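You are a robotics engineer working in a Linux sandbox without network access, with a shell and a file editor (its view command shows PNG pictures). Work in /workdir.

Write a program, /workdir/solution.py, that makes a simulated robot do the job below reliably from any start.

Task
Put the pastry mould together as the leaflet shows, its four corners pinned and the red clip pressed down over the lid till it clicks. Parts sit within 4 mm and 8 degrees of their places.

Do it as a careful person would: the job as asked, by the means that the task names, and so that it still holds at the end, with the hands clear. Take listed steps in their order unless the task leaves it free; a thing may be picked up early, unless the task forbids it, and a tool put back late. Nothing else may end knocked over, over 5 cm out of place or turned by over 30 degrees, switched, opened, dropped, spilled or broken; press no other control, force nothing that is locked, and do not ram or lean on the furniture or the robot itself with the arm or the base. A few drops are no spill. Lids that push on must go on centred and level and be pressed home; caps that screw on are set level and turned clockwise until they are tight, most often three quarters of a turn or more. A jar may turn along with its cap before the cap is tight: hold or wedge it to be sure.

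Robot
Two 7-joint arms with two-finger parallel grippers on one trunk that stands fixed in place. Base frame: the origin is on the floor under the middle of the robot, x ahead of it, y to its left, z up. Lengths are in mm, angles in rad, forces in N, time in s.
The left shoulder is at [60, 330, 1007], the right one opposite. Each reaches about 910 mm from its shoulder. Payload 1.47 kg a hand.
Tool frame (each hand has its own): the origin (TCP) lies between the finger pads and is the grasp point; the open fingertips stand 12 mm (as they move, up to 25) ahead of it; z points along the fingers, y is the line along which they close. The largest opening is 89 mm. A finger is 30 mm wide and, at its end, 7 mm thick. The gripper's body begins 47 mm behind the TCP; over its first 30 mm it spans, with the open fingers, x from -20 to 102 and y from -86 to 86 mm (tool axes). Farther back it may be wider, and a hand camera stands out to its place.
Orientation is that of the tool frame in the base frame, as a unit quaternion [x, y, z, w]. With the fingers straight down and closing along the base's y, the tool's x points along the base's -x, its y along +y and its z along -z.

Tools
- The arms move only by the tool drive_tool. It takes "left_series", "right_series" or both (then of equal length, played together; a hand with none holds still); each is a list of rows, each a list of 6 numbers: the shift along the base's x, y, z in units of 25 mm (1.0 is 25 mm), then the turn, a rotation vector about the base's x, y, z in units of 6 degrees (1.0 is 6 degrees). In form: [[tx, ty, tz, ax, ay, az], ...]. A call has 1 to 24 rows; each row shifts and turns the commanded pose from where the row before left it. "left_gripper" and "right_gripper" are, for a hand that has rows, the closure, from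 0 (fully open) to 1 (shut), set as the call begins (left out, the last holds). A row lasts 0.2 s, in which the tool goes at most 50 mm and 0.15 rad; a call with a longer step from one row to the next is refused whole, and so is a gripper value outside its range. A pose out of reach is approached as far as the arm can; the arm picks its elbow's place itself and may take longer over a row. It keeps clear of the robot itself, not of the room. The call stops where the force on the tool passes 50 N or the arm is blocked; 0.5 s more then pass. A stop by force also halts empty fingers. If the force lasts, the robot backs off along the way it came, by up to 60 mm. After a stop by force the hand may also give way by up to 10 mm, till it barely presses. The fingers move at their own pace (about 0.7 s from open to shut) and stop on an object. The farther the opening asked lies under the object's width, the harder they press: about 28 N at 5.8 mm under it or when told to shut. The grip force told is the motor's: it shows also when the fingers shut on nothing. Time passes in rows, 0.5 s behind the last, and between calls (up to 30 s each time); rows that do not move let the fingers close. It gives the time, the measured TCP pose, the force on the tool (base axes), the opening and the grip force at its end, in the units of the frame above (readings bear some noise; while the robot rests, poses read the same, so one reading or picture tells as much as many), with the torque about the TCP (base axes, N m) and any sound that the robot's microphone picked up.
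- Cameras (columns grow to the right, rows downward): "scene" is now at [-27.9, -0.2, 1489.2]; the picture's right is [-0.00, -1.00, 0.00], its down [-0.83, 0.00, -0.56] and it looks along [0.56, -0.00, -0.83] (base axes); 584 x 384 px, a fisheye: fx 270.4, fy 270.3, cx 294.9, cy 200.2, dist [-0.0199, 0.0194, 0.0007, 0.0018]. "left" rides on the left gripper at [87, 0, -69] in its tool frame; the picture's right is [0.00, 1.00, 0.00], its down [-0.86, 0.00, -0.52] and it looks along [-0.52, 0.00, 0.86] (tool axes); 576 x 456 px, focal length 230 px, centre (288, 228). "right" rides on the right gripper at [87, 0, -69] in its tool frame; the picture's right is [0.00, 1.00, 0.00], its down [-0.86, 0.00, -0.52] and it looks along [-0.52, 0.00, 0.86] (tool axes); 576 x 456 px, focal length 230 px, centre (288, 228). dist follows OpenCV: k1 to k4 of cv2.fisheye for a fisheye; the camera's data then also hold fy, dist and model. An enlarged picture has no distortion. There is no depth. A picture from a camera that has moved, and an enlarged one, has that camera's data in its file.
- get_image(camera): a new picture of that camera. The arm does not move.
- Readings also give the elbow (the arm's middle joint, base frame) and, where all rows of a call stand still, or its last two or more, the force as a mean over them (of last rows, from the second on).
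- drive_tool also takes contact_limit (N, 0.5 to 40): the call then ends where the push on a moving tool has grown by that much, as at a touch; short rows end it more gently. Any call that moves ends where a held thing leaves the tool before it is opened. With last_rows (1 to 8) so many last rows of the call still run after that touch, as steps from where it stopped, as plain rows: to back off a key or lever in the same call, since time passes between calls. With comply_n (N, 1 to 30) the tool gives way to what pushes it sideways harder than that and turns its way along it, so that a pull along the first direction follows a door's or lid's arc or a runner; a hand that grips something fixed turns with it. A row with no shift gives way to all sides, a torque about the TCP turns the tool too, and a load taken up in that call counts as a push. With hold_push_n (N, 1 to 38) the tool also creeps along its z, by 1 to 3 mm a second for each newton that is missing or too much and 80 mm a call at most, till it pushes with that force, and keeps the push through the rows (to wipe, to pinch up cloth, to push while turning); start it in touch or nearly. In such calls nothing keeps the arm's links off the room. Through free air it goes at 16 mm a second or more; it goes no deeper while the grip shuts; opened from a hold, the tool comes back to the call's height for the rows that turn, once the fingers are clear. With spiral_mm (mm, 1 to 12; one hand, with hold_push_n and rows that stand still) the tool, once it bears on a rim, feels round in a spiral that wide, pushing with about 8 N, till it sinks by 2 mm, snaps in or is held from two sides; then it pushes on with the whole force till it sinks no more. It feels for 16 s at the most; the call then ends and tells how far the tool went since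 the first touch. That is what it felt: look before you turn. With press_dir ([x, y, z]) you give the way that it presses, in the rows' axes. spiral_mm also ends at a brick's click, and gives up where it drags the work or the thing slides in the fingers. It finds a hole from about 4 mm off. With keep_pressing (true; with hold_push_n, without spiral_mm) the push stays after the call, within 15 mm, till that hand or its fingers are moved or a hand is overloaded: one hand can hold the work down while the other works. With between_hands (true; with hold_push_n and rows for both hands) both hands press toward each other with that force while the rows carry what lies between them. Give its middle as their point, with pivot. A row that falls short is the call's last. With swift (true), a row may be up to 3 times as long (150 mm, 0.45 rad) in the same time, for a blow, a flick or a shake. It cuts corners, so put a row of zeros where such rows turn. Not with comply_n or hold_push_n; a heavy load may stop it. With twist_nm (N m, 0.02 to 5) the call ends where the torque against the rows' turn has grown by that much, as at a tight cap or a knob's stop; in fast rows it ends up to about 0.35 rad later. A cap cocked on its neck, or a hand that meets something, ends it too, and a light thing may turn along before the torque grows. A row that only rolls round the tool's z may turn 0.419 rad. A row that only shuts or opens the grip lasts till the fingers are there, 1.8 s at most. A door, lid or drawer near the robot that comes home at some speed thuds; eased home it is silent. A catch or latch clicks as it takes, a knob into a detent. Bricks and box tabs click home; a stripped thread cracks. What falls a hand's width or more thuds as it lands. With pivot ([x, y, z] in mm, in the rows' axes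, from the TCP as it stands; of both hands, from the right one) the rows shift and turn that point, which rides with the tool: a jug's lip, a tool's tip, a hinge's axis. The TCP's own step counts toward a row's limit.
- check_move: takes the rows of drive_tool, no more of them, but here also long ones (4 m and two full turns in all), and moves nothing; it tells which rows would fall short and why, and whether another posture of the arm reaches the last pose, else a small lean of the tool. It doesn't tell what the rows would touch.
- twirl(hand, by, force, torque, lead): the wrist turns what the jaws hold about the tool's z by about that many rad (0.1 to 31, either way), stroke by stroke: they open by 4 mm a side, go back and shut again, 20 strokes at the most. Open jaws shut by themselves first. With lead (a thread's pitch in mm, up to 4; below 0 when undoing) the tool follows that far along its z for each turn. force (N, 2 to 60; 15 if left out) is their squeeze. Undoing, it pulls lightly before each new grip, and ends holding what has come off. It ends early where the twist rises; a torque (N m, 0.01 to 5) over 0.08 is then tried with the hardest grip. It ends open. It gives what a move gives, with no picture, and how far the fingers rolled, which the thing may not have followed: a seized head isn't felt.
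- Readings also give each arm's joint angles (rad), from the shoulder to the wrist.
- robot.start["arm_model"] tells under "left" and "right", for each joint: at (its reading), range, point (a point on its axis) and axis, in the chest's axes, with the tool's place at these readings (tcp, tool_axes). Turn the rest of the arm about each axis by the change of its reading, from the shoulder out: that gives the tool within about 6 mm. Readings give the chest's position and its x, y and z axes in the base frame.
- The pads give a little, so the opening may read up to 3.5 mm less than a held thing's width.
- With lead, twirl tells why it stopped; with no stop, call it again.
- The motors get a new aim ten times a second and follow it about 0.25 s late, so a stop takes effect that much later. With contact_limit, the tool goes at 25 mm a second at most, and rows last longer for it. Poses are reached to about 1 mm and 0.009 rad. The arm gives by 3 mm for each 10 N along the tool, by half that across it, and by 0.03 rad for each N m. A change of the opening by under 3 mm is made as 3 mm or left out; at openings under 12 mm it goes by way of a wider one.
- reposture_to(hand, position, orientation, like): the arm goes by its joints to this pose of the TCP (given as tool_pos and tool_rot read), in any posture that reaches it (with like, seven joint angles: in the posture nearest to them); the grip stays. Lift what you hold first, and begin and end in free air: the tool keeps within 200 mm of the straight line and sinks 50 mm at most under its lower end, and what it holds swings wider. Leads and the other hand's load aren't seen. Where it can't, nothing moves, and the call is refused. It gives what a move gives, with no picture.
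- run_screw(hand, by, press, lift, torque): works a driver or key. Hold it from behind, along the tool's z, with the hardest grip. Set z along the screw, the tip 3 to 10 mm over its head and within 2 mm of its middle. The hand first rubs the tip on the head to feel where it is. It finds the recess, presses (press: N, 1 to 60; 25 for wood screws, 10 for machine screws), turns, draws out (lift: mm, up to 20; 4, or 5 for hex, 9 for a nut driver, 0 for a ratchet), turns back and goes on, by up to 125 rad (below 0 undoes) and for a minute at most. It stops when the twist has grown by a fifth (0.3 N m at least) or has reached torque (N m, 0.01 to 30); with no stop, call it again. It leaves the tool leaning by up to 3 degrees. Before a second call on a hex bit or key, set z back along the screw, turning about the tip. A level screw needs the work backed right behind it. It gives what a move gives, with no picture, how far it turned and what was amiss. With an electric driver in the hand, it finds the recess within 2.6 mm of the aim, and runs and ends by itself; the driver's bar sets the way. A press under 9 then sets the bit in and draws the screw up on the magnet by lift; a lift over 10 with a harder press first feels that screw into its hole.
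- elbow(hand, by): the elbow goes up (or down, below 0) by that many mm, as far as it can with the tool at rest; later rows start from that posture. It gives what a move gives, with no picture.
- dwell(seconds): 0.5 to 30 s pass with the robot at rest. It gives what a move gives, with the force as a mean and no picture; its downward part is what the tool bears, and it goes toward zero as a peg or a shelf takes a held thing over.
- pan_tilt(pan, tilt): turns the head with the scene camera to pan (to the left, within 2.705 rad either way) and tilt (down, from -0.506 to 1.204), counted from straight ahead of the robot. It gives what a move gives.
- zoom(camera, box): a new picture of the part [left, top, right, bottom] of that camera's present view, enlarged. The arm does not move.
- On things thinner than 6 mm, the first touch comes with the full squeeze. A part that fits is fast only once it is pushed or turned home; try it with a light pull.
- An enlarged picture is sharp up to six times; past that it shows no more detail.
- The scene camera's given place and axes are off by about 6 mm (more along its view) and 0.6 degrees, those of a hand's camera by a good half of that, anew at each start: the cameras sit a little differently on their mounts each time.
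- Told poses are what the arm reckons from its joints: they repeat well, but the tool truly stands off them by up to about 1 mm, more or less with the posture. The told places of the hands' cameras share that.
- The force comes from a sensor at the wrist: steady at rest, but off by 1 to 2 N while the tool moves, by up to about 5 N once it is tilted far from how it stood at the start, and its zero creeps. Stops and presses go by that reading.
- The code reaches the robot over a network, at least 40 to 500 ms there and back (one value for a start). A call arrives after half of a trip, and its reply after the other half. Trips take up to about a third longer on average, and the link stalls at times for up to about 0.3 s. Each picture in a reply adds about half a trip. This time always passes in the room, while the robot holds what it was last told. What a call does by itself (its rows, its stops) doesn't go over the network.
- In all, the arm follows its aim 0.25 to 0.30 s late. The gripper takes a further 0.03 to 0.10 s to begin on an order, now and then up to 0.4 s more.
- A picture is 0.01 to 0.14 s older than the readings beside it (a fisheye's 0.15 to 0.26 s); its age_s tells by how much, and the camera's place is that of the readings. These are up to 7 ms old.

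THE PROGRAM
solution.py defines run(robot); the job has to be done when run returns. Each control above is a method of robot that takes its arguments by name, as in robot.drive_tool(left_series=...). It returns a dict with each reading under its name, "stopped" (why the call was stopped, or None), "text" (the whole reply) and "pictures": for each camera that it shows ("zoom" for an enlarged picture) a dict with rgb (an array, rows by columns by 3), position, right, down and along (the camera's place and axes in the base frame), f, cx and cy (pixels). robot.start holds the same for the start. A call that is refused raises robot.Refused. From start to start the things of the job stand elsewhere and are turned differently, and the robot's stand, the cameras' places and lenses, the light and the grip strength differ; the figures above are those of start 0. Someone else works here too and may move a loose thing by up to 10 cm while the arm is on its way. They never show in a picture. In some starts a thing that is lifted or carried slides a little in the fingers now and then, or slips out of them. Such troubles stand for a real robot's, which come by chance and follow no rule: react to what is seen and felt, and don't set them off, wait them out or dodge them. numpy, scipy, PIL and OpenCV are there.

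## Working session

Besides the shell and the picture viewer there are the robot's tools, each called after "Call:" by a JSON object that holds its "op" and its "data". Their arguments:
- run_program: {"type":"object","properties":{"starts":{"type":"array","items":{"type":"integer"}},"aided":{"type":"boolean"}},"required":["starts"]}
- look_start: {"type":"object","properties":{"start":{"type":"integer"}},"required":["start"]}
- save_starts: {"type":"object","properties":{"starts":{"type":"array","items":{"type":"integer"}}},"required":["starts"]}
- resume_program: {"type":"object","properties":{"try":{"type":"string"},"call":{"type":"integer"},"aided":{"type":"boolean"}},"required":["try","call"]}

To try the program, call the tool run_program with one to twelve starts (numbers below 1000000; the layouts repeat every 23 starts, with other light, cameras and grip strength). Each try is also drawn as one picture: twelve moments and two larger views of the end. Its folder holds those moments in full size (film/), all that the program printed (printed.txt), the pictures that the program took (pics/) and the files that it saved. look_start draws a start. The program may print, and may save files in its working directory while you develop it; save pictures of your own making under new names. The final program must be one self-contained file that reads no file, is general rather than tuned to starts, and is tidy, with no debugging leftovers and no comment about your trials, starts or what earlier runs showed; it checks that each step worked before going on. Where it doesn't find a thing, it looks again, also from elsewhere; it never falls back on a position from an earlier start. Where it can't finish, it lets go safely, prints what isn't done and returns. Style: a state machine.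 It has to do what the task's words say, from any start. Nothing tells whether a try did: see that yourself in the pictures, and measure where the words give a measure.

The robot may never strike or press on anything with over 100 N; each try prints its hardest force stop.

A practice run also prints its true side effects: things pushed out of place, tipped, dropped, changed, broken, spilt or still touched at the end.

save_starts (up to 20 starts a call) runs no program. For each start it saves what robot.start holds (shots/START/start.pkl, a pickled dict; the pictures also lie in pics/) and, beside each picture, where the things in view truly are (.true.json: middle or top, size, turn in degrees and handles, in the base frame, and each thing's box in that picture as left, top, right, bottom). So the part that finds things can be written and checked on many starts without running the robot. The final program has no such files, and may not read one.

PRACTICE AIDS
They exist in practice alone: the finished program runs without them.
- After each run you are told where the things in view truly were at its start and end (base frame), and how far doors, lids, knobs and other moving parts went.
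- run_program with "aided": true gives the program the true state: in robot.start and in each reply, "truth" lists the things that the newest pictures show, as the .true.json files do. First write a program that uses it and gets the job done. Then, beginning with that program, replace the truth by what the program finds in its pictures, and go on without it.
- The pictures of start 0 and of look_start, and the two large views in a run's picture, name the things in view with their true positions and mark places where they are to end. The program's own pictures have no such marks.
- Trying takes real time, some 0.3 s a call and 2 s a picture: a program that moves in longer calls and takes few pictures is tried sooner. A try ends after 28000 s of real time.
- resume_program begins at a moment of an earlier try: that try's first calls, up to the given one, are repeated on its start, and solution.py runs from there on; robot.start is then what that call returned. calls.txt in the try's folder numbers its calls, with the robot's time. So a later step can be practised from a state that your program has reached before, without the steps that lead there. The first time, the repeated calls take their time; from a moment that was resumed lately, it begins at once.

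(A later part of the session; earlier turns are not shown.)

```bash
cd /workdir; cat dev/hook.py; echo ------; cat dev/drop.py; echo -----; cat dev/build.py
```

```text
# ---- dev only: logging
import time as _t, pickle as _pk
np.set_printoptions(precision=1,suppress=True,linewidth=200)
_LOG=open('log.txt','w'); _VIEWS=[]
def _log(*a): print(*a,file=_LOG,flush=True)
class _S: n=0; job=None; truth={}; sounds=[]; stock={}
_TN={'mould sole':SOLE,'long mould wall':LONG,'short mould wall':SHORT,'corner pin':PIN,'mould lid':LID,'pastry chimney':CHIMNEY,'lid clip':CLIP}
_call=Rig.call
def call(self,control,**a):
    _S.n+=1
    try: r=_call(self,control,**a)
    except Refusal:
        _S.n-=1; _log('     REFUSED',control,*((np.round(self.readings[a['hand']+'_joint angles'],2).tolist(),np.round(a['like'],2).tolist()) if 'like' in a else ())); raise
    if control=='zoom' and r.get('truth'): _S.truth[_S.n]=r['truth']
    snd=['| '+l for l in r['text'].split('\n') if 'heard' in l.lower() or 'sound' in l.lower()]
    if control in('drive_tool','reposture_to') :
        h=a.get('hand') or ('left' if 'left_series' in a else 'right')
        _log('     #%d %.0fs %s %s n%s %s'%(_S.n,r['clock'],control[:5],h[0],len(a.get(h+'_series',[])),{k:v for k,v in a.items() if k in('contact_limit','hold_push_n')} or ''),r[h+'_tool_pos'],'F',r[h+'_ft_force'],'gap',r[h+'_finger_gap'],('TOUCH' if 'as was asked' in r['stopped'] else 'STOP '+r['stopped'][:150]) if r['stopped'] else '',*snd)
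    elif snd: _log('     #%d'%_S.n,*snd)
    return r
Rig.call=call
_zoom=Rig.zoom
def zoom(self,camera,mount,*a):
    v=_zoom(self,camera,mount,*a); v.n=_S.n; v.cam=camera; return v
Rig.zoom=zoom
def _desc(th): return '%s %s yaw %.1f tilt %.1f'%(th.shape.name,th.centre,yaw_of(th.T),tilt_of(th.T))
def _dump(tag,views,things):
    _VIEWS.append((tag,_S.n,[(v.n,v.cam,v.T,v.told,v.mount.wood,[(next(k for k,s in (('fore',FOREARM),('upper',UPPER_ARM),(None,h.shape)) if s is h.shape) or round(2*abs(h.shape.solids[0].T[1,3])-6.5),h.T) for h in v.hands]) for v in views],[(t.shape.name,t.T.copy()) for t in things if hasattr(t.shape,'name')]))
    _pk.dump(_VIEWS,open('fits.pkl','wb'))
def _wrap(name):
    f=getattr(Job,name)
    def g(self,*a,**k):
        _S.job=self; t=_t.process_time()
        if name in _SAVE: _save(self,name)
        if name in('release','press'): _log('  height',self.part.shape.name,self.place.misfit(self.part,self.sole)[0])
        _log('== %s #%d'%(name,_S.n),self.part.shape.name if self.part else '')
        try: r=f(self,*a,**k)
        except Trouble as e: _log('!! TROUBLE',e); raise
        if name in('choose','prepare') and r==self.approach:
            p=self.pick; _log('  plan',_desc(self.part),p.arm.side,'w',p.grip.width,'gap',p.gap,'skew',p.grip.skew,'feel',p.grip.feel,'lean %.0f cost %.1f'%(lean_of(p.tool(self.part)),p.cost),'aside',self.is_aside,'%.1fs'%(_t.process_time()-t))
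        if name in('calibrate','survey'): _log('  table %.1f'%self.rig.table,*[np.r_[m.error[:3],m.error[3:]/DEG*10] for m in(self.rig.head,self.rig.left.mount,self.rig.right.mount)],_desc(self.sole) if self.all_of(SOLE) else '')
        if name=='finish':
            for p in self.places:
                if p.part: _log('  final',p.shape.name,*p.misfit(p.part,self.sole))
        return r
    setattr(Job,name,g)
for _n in 'survey seek calibrate prepare choose approach grasp carry hand_over set_down insert press release recover finish give_up put_away'.split():
    if hasattr(Job,_n): _wrap(_n)
_bf=best_fit
def best_fit(views,shape,guesses,others,spread=None):
    r=_bf(views,shape,guesses,others,spread); _S.bf=[round(m,2) for m,_ in r[:3]]; return r
_confirm=Job.confirm
def confirm(self,thing,views):
    b=thing.T; r=_confirm(self,thing,views); _log('  confirm',_desc(thing),'moved %.1f %.1f'%apart(b,thing.T),*_S.bf,r); _dump('confirm',views,self.rig.things); return r
Job.confirm=confirm
_gone=Job.is_gone
def is_gone(self,thing,views,*a):
    _S.bf=None; r=_gone(self,thing,views,*a)
    if _S.bf and _S.bf[0]<0.33: _log('  gone?',_desc(thing),*_S.bf,r)
    return r
Job.is_gone=is_gone
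_gauge=Job.gauge
def gauge(self,arm,views,mould=False):
    b=arm.hold
    try: r=_gauge(self,arm,views,mould)
    finally: _dump('gauge',views,self.rig.things)
    d=arm.hold@inv(b); c=apply(b,arm.held.shape.centre)
    _log('  gauge #%d'%_S.n,'d',apply(d,c)-c,rotvec(d[:3,:3])/DEG,'m %.2f'%merit(views,arm.held,self.rig.things),'sole %.2f'%merit(views,self.sole,self.rig.things) if mould else '',*(self.place.misfit(arm.held,self.sole)[:1] if mould else ()),'wob',*[np.r_[v.error[:3],v.error[3:]/DEG*10] for v in views if mould])
    return r
Job.gauge=gauge
_stock=Job.take_stock
def take_stock(self,views,low,high):
    old=list(self.rig.things); t=_t.process_time(); _stock(self,views,low,high)
    for th in self.rig.things:
        if th not in old: _log('  found',_desc(th),'%.2f'%merit(views,th,self.rig.things))
    for th in old:
        if th not in self.rig.things: _log('  lost',_desc(th))
    tr={(t['name'],*t['centre']):t for v in views for t in _S.truth.get(v.n,[]) if t['name'] in _TN}
    _S.stock[_S.n]=(list(tr.values()),low,high,[(t.shape.name,t.T.copy()) for t in old if hasattr(t.shape,'name')]); _pk.dump(_S.stock,open('truth.pkl','wb'))
    for t in tr.values():
        c=[th for th in self.rig.things if th.shape is _TN[t['name']]]; th=min(c,key=lambda th:np.linalg.norm(th.centre-t['centre'])) if c else None
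        if not th or np.linalg.norm(th.centre-t['centre'])>6 or abs(tilt_of(th.T)-t['tilt'])>8: _log('  ** WRONG',t['name'],t['centre'],t['yaw'],t['tilt'],'<>',th and _desc(th))
    _log('  stock %.0fs'%(_t.process_time()-t)); _dump('stock',views,self.rig.things)
Job.take_stock=take_stock
_mv=Job.mould_views
def mould_views(self):
    v=_mv(self); _S.mv=v; return v
Job.mould_views=mould_views
_rel=Job.release
def release(self):
    try: return _rel(self)
    finally: _dump('release',_S.mv,self.rig.things); _log('  misfit',*self.place.misfit(self.part,self.sole),'OK' if self.place.part else 'NOT OK','m %.2f'%merit(_S.mv,self.part,self.rig.things))
Job.release=release

_wm=Job.watch_mould
def watch_mould(self,views,*a):
    b={id(p):p.centre for p in self.seated}; r=_wm(self,views,*a)
    for pl in self.places:
        if pl.part and (pl.part in r or np.linalg.norm(pl.part.centre-b[id(pl.part)])>1.5): _log('  watch',_desc(pl.part),pl.part.centre-b[id(pl.part)],*pl.misfit(pl.part,self.sole),'m %.2f'%merit(views,pl.part,self.rig.things),'AMISS' if pl.part in r else '')
    if not a: _dump('watch',views,self.rig.things)
    return r
Job.watch_mould=watch_mould
_mf=Job.tool_at
import os as _os
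_SAVE='choose approach grasp carry insert press release recover finish survey'.split()
_SH={s.name:s for s in (SOLE,LONG,SHORT,PIN,LID,CHIMNEY,CLIP,WALL_BOARD,LID_BOARD,LEAFLET)}; _SH['unseen']=UNSEEN
class _P(_pk.Pickler):
    def persistent_id(s,o):
        if o is _S.job.rig.robot: return 'robot'
        if isinstance(o,type) and globals().get(o.__name__) is o and not o.__module__.startswith(('numpy','scipy')): return 'cls'+o.__name__
        if isinstance(o,Shape): return o.name
        if o is UNSEEN: return 'unseen'
        if isinstance(o,np.ndarray) and o.ndim==3 and o.dtype==np.uint8: return 'img%d,%d'%o.shape[:2]
def _save(job,name):
    _os.makedirs('st',exist_ok=True)
    try:
        with open('st/%d_%s.pkl'%(_S.n,name),'wb') as f: _P(f).dump(job)
    except Exception as e: _log('save failed',repr(e))
def _load(path,robot):
    class U(_pk.Unpickler):
        def persistent_load(s,k):
            if k=='robot': return robot
            if k.startswith('cls'): return globals()[k[3:]]
            if k.startswith('img'): return np.zeros((*map(int,k[3:].split(',')),3),np.uint8)
            return _SH[k]
        def find_class(s,m,n): return globals()[n] if n in globals() and isinstance(globals()[n],type) and not m.startswith(('numpy','scipy')) else super().find_class(m,n)
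    return U(open(path,'rb')).load()
def _resume(robot,path):
    job=_load(path,robot); n,name=_os.path.basename(path)[:-4].split('_',1); _S.n=int(n); _S.job=job
    for k,v in vars(Job.__new__(Job)).items(): job.__dict__.setdefault(k,v)
    job.rig.readings.update({k:v for k,v in robot.start.items() if k!='pictures'})
    return job,name
------
# ---- dev only: forced drops; start//1000: 1 sole+walls, 2 pins, 3 lid/clip/chimneys without pins
import re as _re
_START=int(_re.findall(r'\d+',_os.getcwd())[-1]); _MODE=_START//1000; _RND=np.random.default_rng(_START)
_QUOTA={1:{SOLE:1,LONG:2,SHORT:2},2:{PIN:2},3:{LID:3,CLIP:2,CHIMNEY:2}}[_MODE]; _DROPS={}
MOST_ATTEMPTS,MOST_SURVEYS,MOST_TROUBLES=9,9,40
_follow=Arm.follow
def follow(self,route):
    job=_S.job; swings=[k for k,(_,q) in enumerate(route) if q is not None]
    key=self.held and (self.held.shape,id(job.place))
    if not self.held or not swings or _DROPS.get(key,0)>=_QUOTA.get(self.held.shape,0) or _RND.random()<.15: return _follow(self,route)
    _DROPS[key]=_DROPS.get(key,0)+1; k=_RND.choice(swings); _follow(self,route[:k]); part=self.held
    u=_RND.uniform(.05,.85); q0=self.q; q=q0+u*(route[k][1]-q0); A,B=self.chain.forward(np.array([q,q+.05*(route[k][1]-q0)]))[0]
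    self.swing(A,q); d=unit((B-A)[:3,3]*(1,1,0)); w=self.width; _log('  ** forced drop',_desc(part)); self.held=None
    try: self.rows(shifted(self.aim,50*d),2,**{self.side+'_gripper':float(max(0,1-(w+14)/FULL_GAP))})
    except Trouble: pass
    self.open(0)
    raise Trouble(f"the {part.shape.name} slipped (forced)")
Arm.follow=follow
_steps=leaflet_steps
def leaflet_steps(sole):
    keep={1:(LONG,SHORT),2:(LONG,SHORT,PIN),3:(LONG,SHORT,LID,CLIP,CHIMNEY)}[_MODE]
    return [p for p in _steps(sole) if p.shape in keep]
_choose=Job.choose
def choose(self):
    return self.give_up if self.rig.readings['clock']>1700 else _choose(self)
Job.choose=choose
-----
import glob,sys
parts=sorted(glob.glob('/workdir/dev/src/*.py'))
src=''.join(open(p).read() for p in parts)
for e in sys.argv[1:]: src+='\n\n'+open(e).read()
open('/workdir/solution.py','w').write(src.rstrip()+'\n')
compile(src,'solution.py','exec')
print(len(src.splitlines()),'lines')
```

```bash
cd /workdir; cat dev/src/00_base.py dev/src/10_kin.py dev/src/20_shapes.py
```

```text
"""Put the pastry mould together as its leaflet shows.

Lengths are in mm, angles in rad unless a name says degrees, and poses are 4x4 matrices
in the robot's base frame.
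"""
import functools
import itertools
import math

import cv2
import numpy as np
from scipy import ndimage
from scipy.spatial.transform import Rotation

# ---------------------------------------------------------------- poses

X, Y, Z = np.eye(3)
DEG = math.pi / 180


def pose(p=(0, 0, 0), rot=None):
    T = np.eye(4)
    T[:3, 3] = p
    if rot is not None:
        T[:3, :3] = rot
    return T


def spin(vector):
    return Rotation.from_rotvec(vector).as_matrix()


def turn(axis, degrees):
    return pose(rot=spin(np.asarray(axis, float) * degrees * DEG))


def rotvec(rot):
    return Rotation.from_matrix(rot).as_rotvec()


def inv(T):
    return pose(-T[:3, :3].T @ T[:3, 3], T[:3, :3].T)


def apply(T, points):
    return np.asarray(points, float) @ T[:3, :3].T + T[:3, 3]


def shifted(T, by):
    return pose(by) @ T


def unit(v):
    return v / (np.linalg.norm(v, axis=-1, keepdims=True) + 1e-12)


def yaw_of(T):
    return math.atan2(T[1, 0], T[0, 0]) / DEG


def tilt_of(T):
    return math.acos(np.clip(T[2, 2], -1, 1)) / DEG


def frame(p, y, z):
    """The pose at p with the given z axis, its y axis as near to y as can be."""
    z = unit(np.asarray(z, float))
    x = unit(np.cross(y, z))
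    return pose(p, np.column_stack([x, np.cross(z, x), z]))


def apart(A, B):
    """Distance in mm and angle in degrees between two poses."""
    return (float(np.linalg.norm(A[:3, 3] - B[:3, 3])),
            float(np.linalg.norm(rotvec(A[:3, :3].T @ B[:3, :3]))) / DEG)


def downward(p, yaw, lean=0.0):
    """A tool pose with the fingers down and the camera looking toward yaw (degrees)."""
    return pose(p) @ turn(Z, yaw) @ turn(Y, 180 - lean)


# ---------------------------------------------------------------- arm kinematics

class Chain:
    """One arm's kinematics, for many postures at once."""

    def __init__(self, model, chest):
        self.rest = np.array(model["at"])
        self.low, self.high = np.array(model["range"]).T
        self.points = apply(chest, model["point"])
        self.axes = unit(np.array(model["axis"]) @ chest[:3, :3].T)
        tool = Rotation.from_matrix(np.array(model["tool_axes"]).T).as_matrix()
        self.tool = chest @ pose(model["tcp"], tool)
        self.shoulder = self.points[0]
        self.cross = [np.cross(np.eye(3), axis) for axis in self.axes]

    def forward(self, q):
        """Tool poses, and each joint's place and axis."""
        rot, shift = np.tile(np.eye(3), (len(q), 1, 1)), np.zeros((len(q), 3))
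        points, axes = [], []
        for j, K in enumerate(self.cross):
            points.append(rot @ self.points[j] + shift)
            axes.append(rot @ self.axes[j])
            a = (q[:, j] - self.rest[j])[:, None, None]
            rot = rot @ (np.eye(3) + np.sin(a) * K + (1 - np.cos(a)) * (K @ K))
            shift = points[-1] - rot @ self.points[j]
        T = np.tile(np.eye(4), (len(q), 1, 1))
        T[:, :3, :3], T[:, :3, 3] = rot, shift
        return T @ self.tool, np.stack(points, 1), np.stack(axes, 1)

    def solve(self, goals, q, steps, ease=0.0):
        """Least-motion steps toward the goals; ease draws the elbow up on the way."""
        q = np.array(q, float)
        for step in range(steps + 1):
            T, points, axes = self.forward(q)
            error = np.hstack([(goals[:, :3, 3] - T[:, :3, 3]) / 300,
                               rotvec(goals[:, :3, :3] @ T[:, :3, :3].transpose(0, 2, 1))])
            if step == steps:
                return q, np.linalg.norm(error, axis=1) * 300
            J = np.concatenate([np.cross(axes, T[:, None, :3, 3] - points) / 300, axes], 2)
            Jt = J.transpose(0, 2, 1)
            wish = np.zeros_like(q)
            if step < steps - 5:
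                wish[:, 2] = -ease * q[:, 2]
            rest = error[..., None] - Jt @ wish[..., None]
            dq = wish + (J @ np.linalg.solve(Jt @ J + 4e-4 * np.eye(6), rest))[..., 0]
            q += dq / np.maximum(1, np.abs(dq).max(1, keepdims=True) / 0.35)
            q[:, :6] = np.clip(q[:, :6], self.low[:6], self.high[:6])

    def postures(self, goals):
        """Elbow-up joint angles for the goals, and how much room each leaves."""
        goals = np.asarray(goals)
        way = goals[:, :3, 3] - 200 * goals[:, :3, 2] - self.shoulder
        q = np.tile([0, 0.2, 0, 1.6, 0, 1.4, 0], (len(goals), 1))
        q[:, 0] = np.arctan2(way[:, 1], way[:, 0]) * np.sign(self.axes[0, 2])
        T, _, axes = self.forward(q)
        off = Rotation.from_matrix(goals[:, :3, :3] @ T[:, :3, :3].transpose(0, 2, 1)).as_quat()
        q[:, 6] = 2 * np.arctan2((off[:, :3] * axes[:, 6]).sum(1), off[:, 3])
        q, miss = self.solve(goals, q, 30, ease=0.6)
        q[:, 6] = (q[:, 6] + math.pi) % (2 * math.pi) - math.pi
        return q, self.room(q, miss)

    def onward(self, start, goals):
        """The joint angles in which straight moves from start end, and how much room each leaves."""
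        q, miss = self.solve(np.asarray(goals), np.tile(start, (len(goals), 1)), 15)
        return q, self.room(q, miss)

    def room(self, q, miss):
        """The least distance (rad) to a joint's stop or to the stretched arm; below 0 if out of reach."""
        stops = np.minimum(q - self.low, self.high - q).min(1)
        return np.where(miss < 0.7, np.minimum(stops, q[:, 3] - 0.45), -1.0)


# ---------------------------------------------------------------- shapes

COLOURS = ("wood", "green", "red", "gold", "black", "steel", "white")


class Solid:
    """A box, or a cone about its z axis. trust says how well its edges show in pictures."""

    def __init__(self, T, half, colour, trust, radii=None, bores=()):
        self.T, self.half = T, np.array(half, float)
        self.colour, self.trust, self.radii, self.bores = colour, trust, radii, bores
        self.inner = COLOURS.index(colour) if colour in ("green", "red", "black") and trust == 1 else -1

    def edges(self, step):
        """Rows of point, tangent and the normals of the two faces that meet there."""
        rows = []
        if self.radii is None:
            for a, s, t in itertools.product(range(3), (-1, 1), (-1, 1)):
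                along, one, two = np.eye(3)[a], s * np.eye(3)[a - 1], t * np.eye(3)[a - 2]
                for u in spread(self.half[a], step * max(1, self.half[a] / 25) ** 0.6):
                    rows.append([u * along + (one + two) * self.half, along, one, two])
        else:
            rims = [(-1, self.radii[0], 1), (1, self.radii[1], 1)]
            for end, radius, outer in rims + [(end, radius, 0) for end, radius in self.bores]:
                for a in np.linspace(0, 2 * math.pi, max(12, int(7 * radius / step)), False):
                    out = np.array([math.cos(a), math.sin(a), 0])
                    rows.append([out * radius + end * self.half * Z, np.cross(Z, out), end * Z,
                                 out if outer else end * Z])
        rows = np.array(rows) @ self.T[:3, :3].T
        rows[:, 0] += self.T[:3, 3]
        return rows

    def flanks(self, eye, step):
        """Rows of point, tangent and outward way on a cone's two outlines, as seen from the eye."""
        eye = apply(inv(self.T), eye)
        slope = (self.radii[1] - self.radii[0]) / (2 * self.half[2])
        ratio = (np.mean(self.radii) + slope * eye[2]) / (math.hypot(eye[0], eye[1]) + 1e-9)
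        if abs(ratio) >= 1:
            return np.zeros((0, 3, 3))
        z = spread(self.half[2], step)[:, None]
        rows = []
        for side in (-1, 1):
            a = math.atan2(eye[1], eye[0]) + side * math.acos(ratio)
            out = np.array([math.cos(a), math.sin(a), 0])
            points = out * (np.mean(self.radii) + slope * z) + z * Z
            rows.append(np.stack(np.broadcast_arrays(points, unit(Z + slope * out), out), 1))
        rows = np.concatenate(rows) @ self.T[:3, :3].T
        rows[:, 0] += self.T[:3, 3]
        return rows

    def faces(self, step):
        """Rows of point and normal, well inside the faces."""
        rows = []
        if self.radii is None:
            for a, s in itertools.product(range(3), (-1, 1)):
                out, one, two = s * np.eye(3)[a], np.eye(3)[a - 1], np.eye(3)[a - 2]
                wide = step * max(1, min(self.half[a - 1], self.half[a - 2]) / 8) ** 0.7
                rows += [[out * self.half + u * one + v * two, out]
                         for u in spread(self.half[a - 1], wide) for v in spread(self.half[a - 2], wide)]
        else:
            for a in np.linspace(0, 2 * math.pi, max(8, int(6.3 * self.radii[0] / step)), False):
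                out = np.array([math.cos(a), math.sin(a), 0])
                rows += [[out * np.mean(self.radii) + z * Z, out] for z in spread(self.half[2], step)]
                rows += [[out * (r - 1.3) + end * self.half * Z, end * Z]
                         for end, r in zip((-1, 1), self.radii)]
        rows = np.array(rows) @ self.T[:3, :3].T
        rows[:, 0] += self.T[:3, 3]
        return rows

    def skin(self, step):
        """Points all over the surface."""
        lines = [np.linspace(-h, h, int(2 * h / step) + 2) for h in self.half]
        if self.radii is None:
            grid = np.stack(np.meshgrid(*lines), -1).reshape(-1, 3)
            return apply(self.T, grid[(np.abs(grid) > self.half - 1e-6).any(1)])
        a = np.linspace(0, 2 * math.pi, max(8, int(6.3 * max(self.radii) / step)), False)
        radii = np.linspace(*self.radii, len(lines[2]))
        return apply(self.T, [[r * math.cos(b), r * math.sin(b), z]
                              for z, r in zip(lines[2], radii) for b in a])


def spread(half, step):
    n = max(1, round(2 * half / step))
    return (np.arange(n) + 0.5) / n * 2 * half - half


def box(x, y, z, colour=None, trust=1.0, T=np.eye(4)):
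    spans = np.array([(-s, s) if np.isscalar(s) else s for s in (x, y, z)], float)
    return Solid(T @ pose(spans.mean(1)), np.abs(spans[:, 1] - spans[:, 0]) / 2, colour, trust)


def cone(x, y, z, radii, colour=None, trust=1.0, bores=()):
    return Solid(pose((x, y, np.mean(z))), (min(radii), min(radii), (z[1] - z[0]) / 2),
                 colour, trust, radii, bores)


class Bulk:
    """Solids in one frame, for tests of sight and of clearance."""

    def __init__(self, placed, count=None):
        frames = [inv(T @ solid.T) for shape, T in placed for solid in shape.solids[:count]]
        solids = [solid for shape, _ in placed for solid in shape.solids[:count]]
        self.into = np.array(frames).reshape(-1, 4, 4)
        self.half = np.array([solid.half for solid in solids]).reshape(-1, 1, 3)
        self.round = np.array([solid.radii is not None for solid in solids], bool)[:, None]

    def local(self, points):
        return points @ self.into[:, :3, :3].transpose(0, 2, 1) + self.into[:, None, :3, 3]

    def hides(self, points, eye, margin=-0.2):
        p = self.local(points)
        way = self.local(eye[None]) - p + 1e-9
        half = self.half + margin
        one, two = (-half - p) / way, (half - p) / way
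        enter, leave = np.minimum(one, two).max(2), np.maximum(one, two).min(2)
        a, b = (way[..., :2] ** 2).sum(2), (way[..., :2] * p[..., :2]).sum(2)
        root = np.sqrt(np.maximum(b * b - a * ((p[..., :2] ** 2).sum(2) - half[..., 0] ** 2), 0))
        enter = np.where(self.round, np.maximum(enter, (-b - root) / a), enter)
        leave = np.where(self.round, np.minimum(leave, (-b + root) / a), leave)
        return ((leave < 1) & (leave > np.maximum(enter, 0))).any(0)

    def distance(self, points):
        """Each point's distance from the nearest solid, below zero inside one."""
        p = self.local(points)
        out = np.abs(p) - self.half
        radial = np.hypot(p[..., 0], p[..., 1]) - self.half[..., 0]
        out[..., 0] = np.where(self.round, radial, out[..., 0])
        out[..., 1] = np.where(self.round, -1e3, out[..., 1])
        return (np.linalg.norm(np.maximum(out, 0), axis=2) + np.minimum(out.max(2), 0)).min(0, initial=1e3)


class Edges:
    """Points on edges. inner names the colour that has to end at the edge, where that is sure."""

    def __init__(self, rows, weight, inner):
        self.rows, self.weight, self.inner = rows, weight, inner
        self.points, self.tangents, self.outward = rows[:, 0], rows[:, 1], rows[:, 2]

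    def only(self, keep):
        return Edges(self.rows[keep], self.weight[keep], self.inner[keep])


class Shape:
    """A rigid part. symmetry is the turn about z (degrees) that leaves it the same; 0: any."""

    def __init__(self, name, solids, symmetry=360, step=2.5, marks=()):
        self.name, self.solids, self.symmetry, self.step = name, solids, symmetry, step
        self.bulk = Bulk([(self, np.eye(4))])
        self.drawn = [solid for solid in solids + list(marks) if solid.trust > 0]
        rows = [solid.edges(step) for solid in self.drawn]
        self.rims = np.concatenate(rows)
        self.trust = np.repeat([solid.trust for solid in self.drawn], [len(r) for r in rows])
        self.inner = np.repeat([solid.inner for solid in self.drawn], [len(r) for r in rows])
        self.skin = np.concatenate([solid.skin(2 * step) for solid in solids])
        painted = [solid for solid in solids if solid.colour]
        rows = [solid.faces(2 * step) for solid in painted]
        self.faces = np.concatenate(rows)
        self.paint = np.repeat([COLOURS.index(solid.colour) for solid in painted],
                               [len(r) for r in rows])
        low, high = self.skin.min(0), self.skin.max(0)
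        self.centre, self.half = (low + high) / 2, (high - low) / 2
        self.radius = np.linalg.norm(self.half)

    def outline(self, eye):
        """The edges that show from the eye."""
        facing = np.einsum("nij,nj->ni", self.rims[:, 2:], unit(eye - self.rims[:, 0])) > 0.03
        faces = facing.sum(1)
        parts = [(np.stack([self.rims[:, 0], self.rims[:, 1], self.rims[:, 2:].sum(1)], 1),
                  self.trust * np.array([0, 1, 0.5])[faces], np.where(faces == 1, self.inner, -1))]
        for solid in self.drawn:
            if solid.radii is not None and solid.half[2] > 2:
                rows = solid.flanks(eye, self.step)
                parts.append((rows, np.full(len(rows), solid.trust), np.full(len(rows), solid.inner)))
        edges = Edges(*(np.concatenate(column) for column in zip(*parts)))
        edges = edges.only(edges.weight > 0)
        return edges.only(~self.bulk.hides(edges.points, eye))

    def patches(self, eye, up):
        """Points and colours of the faces that show from the eye; steel mirrors unless it faces up."""
        points, normals = self.faces[:, 0], self.faces[:, 1]
        keep = (normals * unit(eye - points)).sum(1) > 0.4
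        keep &= (self.paint != COLOURS.index("steel")) | (normals @ up > 0.7)
        keep[keep] = ~self.bulk.hides(points[keep], eye)
        return points[keep], self.paint[keep]


def wall_shape(name, half, foot, knuckle):
    """x runs along the wall and y toward its ribbed side, which faces out of the mould."""
    solids = [box(half, 1.5, (2.5, 70), "steel"), box(foot, 7, (0, 3), "steel", 0.7)]
    for side in (-1, 1):
        centre = (side * (half + 8.5), 6.5)
        solids.append(cone(*centre, knuckle, (5.75, 5.75), "steel", bores=((1, 3.3), (-1, 3.3))))
        web = pose((*centre, 0)) @ turn(Z, 90 - side * 63)
        solids.append(box((-14, -4), 1.5, (knuckle[0] + 1, knuckle[1] - 1), None, 0, web))
    return Shape(name, solids)


def mirrored(x, y, z, colour, trust):
    return [box(np.multiply(x, s), np.multiply(y, t), z, colour, trust)
            for s in (-1, 1) for t in (-1, 1)]


WORKTOP, FLOOR, WALL_HEIGHT, BOARD_HEIGHT = 740.0, 7, 70, 12
LONG = wall_shape("long wall", 88, 80, (14.5, 31.5))
SHORT = wall_shape("short wall", 33, 24, (48.7, 66))
SOLE = Shape("sole", [box(118, 64, (0, 6.1), "black"), box(81.5, 26.5, (6.1, 11.4), "black", 0.3)]
             + [box((s * 98.5, s * 101.5), 24, (6.1, 10.4), None, 0.15) for s in (-1, 1)]
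             + mirrored((20, 80), (43.5, 46.5), (6.1, 10.4), None, 0.15)
             + mirrored((9.2, 13.2), (47, 56.5), (6.1, 12), None, 0.15), 180, 3)
LID = Shape("lid", [box(89, 37, (6.3, 9), "steel"), box(86.3, 30.7, (0, 6.3), "steel", 0.3),
                    box(31.7, 5.4, (9, 23), "black")], 180,
            marks=[cone(s * 60, 0, (8.9, 9), (8.2, 8.2), trust=0.7) for s in (-1, 1)])
CLIP = Shape("clip", [box(8, 52.5, (87.5, 90.5), "red"), box(7, 13.8, (90.5, 106.5), "black")]
             + [box(8, (s * 49.5, s * 52.5), (0, 87.5), "red") for s in (-1, 1)], 180)
PIN = Shape("pin", [cone(0, 0, (56.2, 79.6), (5.35, 5.35), "gold"), cone(0, 0, (2.5, 56.2), (2, 2)),
                    cone(0, 0, (0, 2.5), (0.6, 2), trust=0.3)], 0, 1.5)
CHIMNEY = Shape("chimney", [cone(0, 0, (14, 36), (12, 13.5), "white", bores=((1, 10.4),)),
                            cone(0, 0, (2.5, 14), (7.3, 7.3), "white", 0.7),
                            cone(0, 0, (0, 2.5), (5.5, 7.3), None, 0.5, ((-1, 4),))], 0, 1.5)
WALL_BOARD = Shape("wall board", [box(130, 135, (0, 11), "green")], 180, 4)
LID_BOARD = Shape("lid board", [box(130, 135, (0, 11), "green")]
                  + [cone(x, 5, (12, 44), (9, 9), trust=0.5) for x in (-98, -53, -8, 37)]
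                  + [cone(x, -70, (12, 19), (12, 12), None, 0.5, ((1, 8.3),)) for x in (-95, -31)]
                  + [box(3, 7, (12, 25), None, 0.3, pose((85 + x, -55 + y, 0)))
                     for x in (-12, 12) for y in (-51, 51)], step=4)
LEAFLET = Shape("leaflet", [box(210, (-2, 150), (-30, 282), None, 0, turn(X, -20)),
                            box(210, (-3, -2), (0, 60), "white", 0, turn(X, -20)),
                            box(210, (-22, -8), (-1, 0), "wood", 0)]
                + [box((s * 225, s * 245), (0, 70), (-1, 0), "wood", 0) for s in (-1, 1)],
                step=5, marks=[box(210, (-4, -3.4), (0, 1))])

HOLES = {LONG: [(-96.5, 6.5, 23), (96.5, 6.5, 23)], SHORT: [(-41.5, 6.5, 57.3), (41.5, 6.5, 57.3)],
         LID: [(-60, 0, 5), (60, 0, 5)]}

FULL_GAP = 88.8


def tip_ahead(gap):
    """How far the fingertips stand ahead of the TCP at this opening."""
    return float(np.interp(gap, (0, 10, 27, 40, 53, 62, 71, 80, 89),
                           (24.5, 25.1, 25.3, 24.5, 22.8, 21, 18.8, 15.9, 12.3)))


class Outfit:
    """A piece of the robot: solids, and points on them with the margin that each should keep."""

    def __init__(self, groups):
        self.solids = [solid for solids, _, _ in groups for solid in solids]
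        skins = [np.concatenate([solid.skin(step) for solid in solids]) for solids, step, _ in groups]
        self.skin = np.concatenate(skins)
        self.margin = np.repeat([margin for _, _, margin in groups], [len(skin) for skin in skins])
        self.bulk = Bulk([(self, np.eye(4))])
        self.centre = (self.skin.min(0) + self.skin.max(0)) / 2
        self.half = self.skin.max(0) - self.centre


@functools.lru_cache(None)
def hand_shape(gap):
    """The gripper in its tool frame, at an opening of whole millimetres."""
    tip, side = tip_ahead(gap), gap / 2
    pads, links = [], []
    for s in (-1, 1):
        pads.append(box(15, (s * side, s * (side + 6.5)), (tip - 37, tip)))
        links += [box(9, (s * (side + 3), s * (side + 14)), (tip - 48, tip - 10)),
                  box(15, (s * min(side + 3, 25), s * (side + 22)), (-60, tip - 37)),
                  box(9, (s * (side + 3), s * (56 + gap / 3)), (-80, tip - 54))]
    body = [box(24, 52, (-80, -47)), box(40, 56, (-150, -80)), box((70, 104), 15, (-88, -54)),
            box((30, 90), 7, (-130, -88)), box((-58, -30), 18, (-120, -74)),
            cone(0, 0, (-290, -150), (52, 52))]
    return Outfit([(pads, 4.5, 0.0), (links, 7, 1.0), (body, 13, 6.0)])


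FOREARM = Outfit([([cone(0, 0, (-50, 400), (62, 62))], 40, 0.0)])
UPPER_ARM = Outfit([([cone(0, 0, (-50, 350), (62, 62))], 40, 0.0)])
UNSEEN = Outfit([([box((250, 1100), 800, (0, 135)), box((790, 1100), 800, (0, 270))], 400, 0.0)])


class Thing:
    """A shape at a pose."""

    def __init__(self, shape, T):
        self.shape, self.T = shape, T

    @property
    def centre(self):
        return apply(self.T, self.shape.centre)

    @property
    def skin(self):
        return apply(self.T, self.shape.skin)


def bulk_of(things, count=None):
    return Bulk([(thing.shape, thing.T) for thing in things], count)


def distances(points, things, far=40.0):
    """Each point's distance from the nearest of the things, up to far."""
    result = np.full(len(points), far)
    for thing in things:
        local = apply(inv(thing.T), points)
        near = (np.abs(local - thing.shape.centre) < thing.shape.half + far).all(1)
        if near.any():
            result[near] = np.minimum(result[near], thing.shape.bulk.distance(local[near]))
    return result
```

```bash
cd /workdir; cat dev/src/30_fit.py
```

```text
# ---------------------------------------------------------------- pictures and fitting

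SLOPE_UNIT = np.float32(1 / 20000)


def step_pose(d):
    return pose(d[:3], spin(d[3:]))


def pose_of(picture):
    axes = np.column_stack([picture["right"], picture["down"], picture["along"]])
    return pose(picture["position"], Rotation.from_matrix(axes).as_matrix())


def ramp(value, none, full):
    return np.clip((value - none) / (full - none), 0, 1)


class Mount:
    """How a camera truly sits, against where it is said to sit."""

    def __init__(self, spread_mm, spread_degrees):
        self.error = np.zeros(6)
        self.spread = np.repeat([spread_mm, spread_degrees * DEG], 3)
        self.wood = None

    def balance(self, views, table):
        """Take the worktop's colour in these pictures as this camera's reference."""
        grid = np.stack(np.meshgrid(np.arange(350, 850, 10), np.arange(-450, 650, 10), table), -1)
        tones = []
        for view in views:
            pixels = view.project(grid.reshape(-1, 3))[0]
            tones.append(view.sample(view.tone(), pixels[None])[0][view.inside(pixels)])
        tones = np.concatenate(tones)
        warm = tones[(tones[:, 1] > 0.03) & (tones[:, 2] < -0.12)]
        self.wood = np.median(warm[warm[:, 0] > np.percentile(warm[:, 0], 80) - 0.5], 0)


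class View:
    """A picture without distortion, with the hands as they stood when it was taken."""

    def __init__(self, picture, mount, hands):
        self.rgb, self.mount, self.hands = picture["rgb"], mount, hands
        self.f, self.middle = picture["f"], np.array([picture["cx"], picture["cy"]])
        self.told = pose_of(picture)
        self.error = np.zeros(6)
        self.cover = bulk_of(hands)
        light = np.log(self.rgb.astype(np.float32) + 25)
        light = cv2.GaussianBlur(light, (0, 0), 0.9)
        self.slopes = [cv2.Sobel(light, cv2.CV_32F, *d, scale=1 / 8 / SLOPE_UNIT).astype(np.int16)
                       for d in ((1, 0), (0, 1))]

    @property
    def T(self):
        return self.told @ step_pose(self.mount.error + self.error)

    def tone(self):
        """Brightness, redness and blueness on a logarithmic scale."""
        light = np.log(cv2.GaussianBlur(self.rgb, (0, 0), 1).astype(np.float32) + 10)
        return light @ np.float32([[1 / 3, 1, 0], [1 / 3, -1, -1], [1 / 3, 0, 1]])

    def grain(self):
        """For each pixel, the squared slope as a vector at twice the slope's angle."""
        gx, gy = (slope * SLOPE_UNIT for slope in self.slopes)
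        return np.dstack([(gx * gx - gy * gy).sum(2), 2 * (gx * gy).sum(2)])

    def colours(self):
        """How well each pixel goes with each of COLOURS, from 0 to 255."""
        bright, red, blue = np.moveaxis(self.tone() - self.mount.wood, 2, 0)
        grey = ramp(blue, 0.04, 0.14) * ramp(red, -0.4, -0.3) * ramp(red, 0.25, 0.12)
        maps = [ramp(np.abs(red), 0.2, 0.12) * ramp(np.abs(blue), 0.22, 0.14) * ramp(bright, -0.9, -0.6),
                ramp(red, -0.22, -0.33), ramp(red, 0.3, 0.5), ramp(blue, -0.12, -0.3),
                grey * ramp(bright, -0.25, -0.65), grey * ramp(bright, -0.9, -0.6),
                grey * ramp(bright, -0.8, -0.45)]
        return (255 * np.array(maps)).astype(np.uint8)

    def project(self, points):
        q = apply(inv(self.T), points)
        return self.middle + self.f * q[..., :2] / np.maximum(q[..., 2:], 1), q

    def inside(self, pixels, border=3):
        return ((pixels > border) & (pixels < np.array(self.rgb.shape[1::-1]) - 1 - border)).all(-1)

    def sample(self, image, pixels):
        return cv2.remap(image, pixels.astype(np.float32), None, cv2.INTER_LINEAR,
                         borderMode=cv2.BORDER_REPLICATE)

    def shows(self, thing):
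        pixel, q = self.project(thing.centre)
        return q[2] > 10 and self.inside(pixel, -self.f * thing.shape.radius / q[2])

    def visible(self, thing, others):
        """The thing's edges in its own frame, less those that are out of sight."""
        eye = self.T[:3, 3]
        edges = thing.shape.outline(apply(inv(thing.T), eye))
        edges = edges.only(self.inside(self.project(apply(thing.T, edges.points))[0]))
        world = apply(thing.T, edges.points)
        return edges.only(~(self.cover.hides(world, eye, 0.8) | others.hides(world, eye)))

    def match(self, T, edges, reach):
        """Look across each edge point, as far as reach (mm), for the picture's own edge."""
        world = apply(T, edges.points)
        pixels, q = self.project(world)
        along, outward = (self.project(world + 0.1 * way @ T[:3, :3].T)[0] - pixels
                          for way in (edges.tangents, edges.outward))
        scale = self.f / np.maximum(q[:, 2], 20)
        weight = edges.weight * np.minimum(1, np.linalg.norm(along, axis=1) * 10 / scale)
        along = unit(along)
        normal = along[:, ::-1] * (-1, 1)
        normal *= np.where((normal * outward).sum(1, keepdims=True) < 0, -1, 1)
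        span = max(2.0, reach * np.median(scale))
        stride = max(0.5, span / 24)
        offsets = np.arange(-math.ceil(span / stride), math.ceil(span / stride) + 1) * stride
        probes = pixels[:, None] + offsets[:, None] * normal[:, None]
        gx, gy = (self.sample(slope, probes) * SLOPE_UNIT for slope in self.slopes)
        across = np.linalg.norm(gx * normal[:, :1, None] + gy * normal[:, 1:, None], axis=2)
        beside = np.linalg.norm(gx * along[:, :1, None] + gy * along[:, 1:, None], axis=2)
        edge = across[:, 1:-1]
        peak = (edge >= across[:, :-2]) & (edge > across[:, 2:]) & (edge > 1.7 * beside[:, 1:-1])
        firm = peak * edge ** 2 / (edge ** 2 + 0.035 ** 2)
        for colour in set(edges.inner) - {-1}:
            rows = edges.inner == colour
            inner, outer = (self.sample(self.colours[colour], probes[rows, 1:-1] + k * normal[rows, None])
                            for k in (-2.5, 3))
            firm[rows] *= 0.15 + 0.85 * ramp(inner.astype(int) - outer, 0, 100)
        best = (firm * edge ** 0.3 * np.exp(-1.5 * (offsets[1:-1] / span) ** 2)).argmax(1)
        rows = np.arange(len(best))
        before, at, after = (across[rows, best + k] for k in range(3))
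        shift = 0.5 * (before - after) / np.minimum(before - 2 * at + after, -1e-6)
        offset = offsets[best + 1] + stride * np.clip(shift, -0.5, 0.5)
        slope = np.column_stack([normal, -(normal * q[:, :2]).sum(1) / q[:, 2]]) * scale[:, None]
        return dict(offset=offset, firm=firm[rows, best], weight=weight, span=span, scale=scale,
                    slope=slope, q=q, world=world)


def cover_for(thing, others):
    """The other things that stand near enough to hide a part of this one."""
    return bulk_of([other for other in others if other is not thing
                    and np.linalg.norm(other.centre - thing.centre)
                    < other.shape.radius + thing.shape.radius + 60])


LOOSE = np.repeat([20.0, 20 * DEG], 3)
WOBBLE = np.repeat([0.5, 0.08 * DEG], 3)


def fit(views, things, reaches, spreads=None, others=(), calibrate=False, wobble=False):
    """Move the things till their edges lie on those of the pictures.

    spreads gives for each thing how far it may be off (base axes, about its centre; a 6x6
    root of the covariance, six deviations, or None for a thing that stays). With calibrate
    the cameras' mounts are fitted too, with wobble each picture's own small error.
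    """
    spreads = [LOOSE] * len(things) if spreads is None else spreads
    free = [(thing, s) for thing, s in zip(things, spreads) if s is not None]
    free += [(mount, mount.spread) for mount in {view.mount for view in views} if calibrate]
    free += [(view, WOBBLE) for view in views if wobble]
    slot = {id(item): slice(6 * k, 6 * k + 6) for k, (item, _) in enumerate(free)}
    prior, moved = np.zeros((6 * len(free),) * 2), np.zeros(6 * len(free))
    for item, s in free:
        root = np.linalg.inv(np.diag(s) if np.ndim(s) == 1 else s)
        prior[slot[id(item)], slot[id(item)]] = root.T @ root
        moved[slot[id(item)]] = getattr(item, "error", 0)
    pairs = []
    for count, reach in enumerate(reaches):
        if count % 3 == 0:
            pairs = []
            for thing in things:
                cover = cover_for(thing, (*things, *others))
                pairs += [(thing, view, view.visible(thing, cover)) for view in views
                          if view.shows(thing)]
            pairs = [pair for pair in pairs if len(pair[2].points) > 5]
        if not pairs:
            return
        blocks = []
        for thing, view, edges in pairs:
            m = view.match(thing.T, edges, reach)
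            J = np.zeros((len(m["q"]), len(moved)))
            push = m["slope"] @ view.T[:3, :3].T
            if id(thing) in slot:
                J[:, slot[id(thing)]] = np.hstack([push, np.cross(m["world"] - thing.centre, push)])
            for item in (view, view.mount):
                if id(item) in slot:
                    J[:, slot[id(item)]] = -np.hstack([m["slope"], np.cross(m["q"], m["slope"])])
            noise = np.hypot(0.7, 0.3 * m["scale"]) * 2.5
            blocks.append((J, m["offset"], m["weight"] * m["firm"] / noise ** 2,
                           np.full(len(J), max(0.8, m["span"] / 3))))
        J, offset, weight, width = (np.concatenate(column) for column in zip(*blocks))
        d = np.zeros(len(moved))
        for widen in (2.5, 1.5, 1, 1):
            w = weight / (1 + ((offset - J @ d) / (width * widen)) ** 2) ** 2
            d = np.linalg.solve((J.T * w) @ J + prior, (J.T * w) @ offset - prior @ moved)
        moved += d
        for item, _ in free:
            part = d[slot[id(item)]]
            if isinstance(item, Thing):
                item.T = pose(item.centre) @ step_pose(part) @ pose(-item.centre) @ item.T
            else:
                item.error = item.error + part


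def grid(pivot, axis, degrees, xs=(0,), ys=(0,), zs=(0,)):
    """Moves in the base frame: turns about the pivot's axis and shifts along its axes."""
    turns = np.array([turn(axis, a) for a in degrees])
    moves = np.repeat(turns[:, None], len(xs) * len(ys) * len(zs), 1)
    moves[..., :3, 3] = list(itertools.product(xs, ys, zs))
    return pivot @ moves.reshape(-1, 4, 4) @ inv(pivot)


def scan(views, thing, moves, others, count=3):
    """Of the poses that the moves lead to, a few distinct ones whose edges the pictures show best."""
    cover, score = cover_for(thing, others), np.zeros(len(moves))
    for view in (view for view in views if view.shows(thing)):
        edges = view.visible(thing, cover)
        if len(edges.points) > 5:
            edges = edges.only(np.linspace(0, len(edges.points) - 1, 120).astype(int))
            ends = [apply(thing.T, edges.points + k * edges.tangents) for k in (0, 0.1)]
            for first in range(0, len(moves), 2000):
                some = moves[first:first + 2000]
                here, there = (view.project(end @ some[:, :3, :3].transpose(0, 2, 1) + some[:, None, :3, 3])[0]
                               for end in ends)
                u, v = np.moveaxis(unit(there - here), 2, 0)
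                a, b = np.moveaxis(view.sample(view.grain, here), 2, 0)
                along = (a * (v * v - u * u) - b * 2 * u * v) / (np.hypot(a, b) + 0.04 ** 2)
                score[first:first + 2000] += ramp(along, 0.3, 1) @ edges.weight
    corners = apply(thing.T, thing.shape.centre + thing.shape.half * [[1, 1, 1], [-1, -1, -1], [1, -1, -1]])
    corners = corners @ moves[:, :3, :3].transpose(0, 2, 1) + moves[:, None, :3, 3]
    found = []
    for _ in range(count):
        best = score.argmax()
        found.append(moves[best] @ thing.T)
        score[np.linalg.norm(corners - corners[best], axis=2).max(1) < 2.5] = -1
    return found


def agreement(views, thing, others=(), slack=0.8):
    """The share of the thing's visible edges that the pictures show, and how much is visible."""
    cover = cover_for(thing, others)
    found = total = 0.0
    for view in (view for view in views if view.shows(thing)):
        edges = view.visible(thing, cover)
        if len(edges.points) > 5:
            m = view.match(thing.T, edges, 2 * slack)
            near = np.exp(-0.5 * (m["offset"] / np.maximum(0.8, slack * m["scale"])) ** 2)
            found += (m["weight"] * m["firm"] * near).sum()
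            total += m["weight"].sum()
    return found / (total + 5), total


def colouring(views, thing, others=()):
    """The mean share, over the thing's colours, of its visible faces that look as they should."""
    cover = cover_for(thing, others)
    found, total = np.zeros((2, len(COLOURS)))
    for view in (view for view in views if view.shows(thing)):
        eye = view.T[:3, 3]
        points, paint = thing.shape.patches(apply(inv(thing.T), eye), thing.T[2, :3])
        world = apply(thing.T, points)
        pixels = view.project(world)[0]
        keep = view.inside(pixels) & ~view.cover.hides(world, eye, 0.8) & ~cover.hides(world, eye)
        columns, rows = np.rint(pixels[keep]).astype(int).T
        np.add.at(found, paint[keep], view.colours[paint[keep], rows, columns] / 255)
        np.add.at(total, paint[keep], 1)
    weight = np.minimum(total, 10)
    return (weight @ (found / np.maximum(total, 1)) + 0.5) / (weight.sum() + 1)
```

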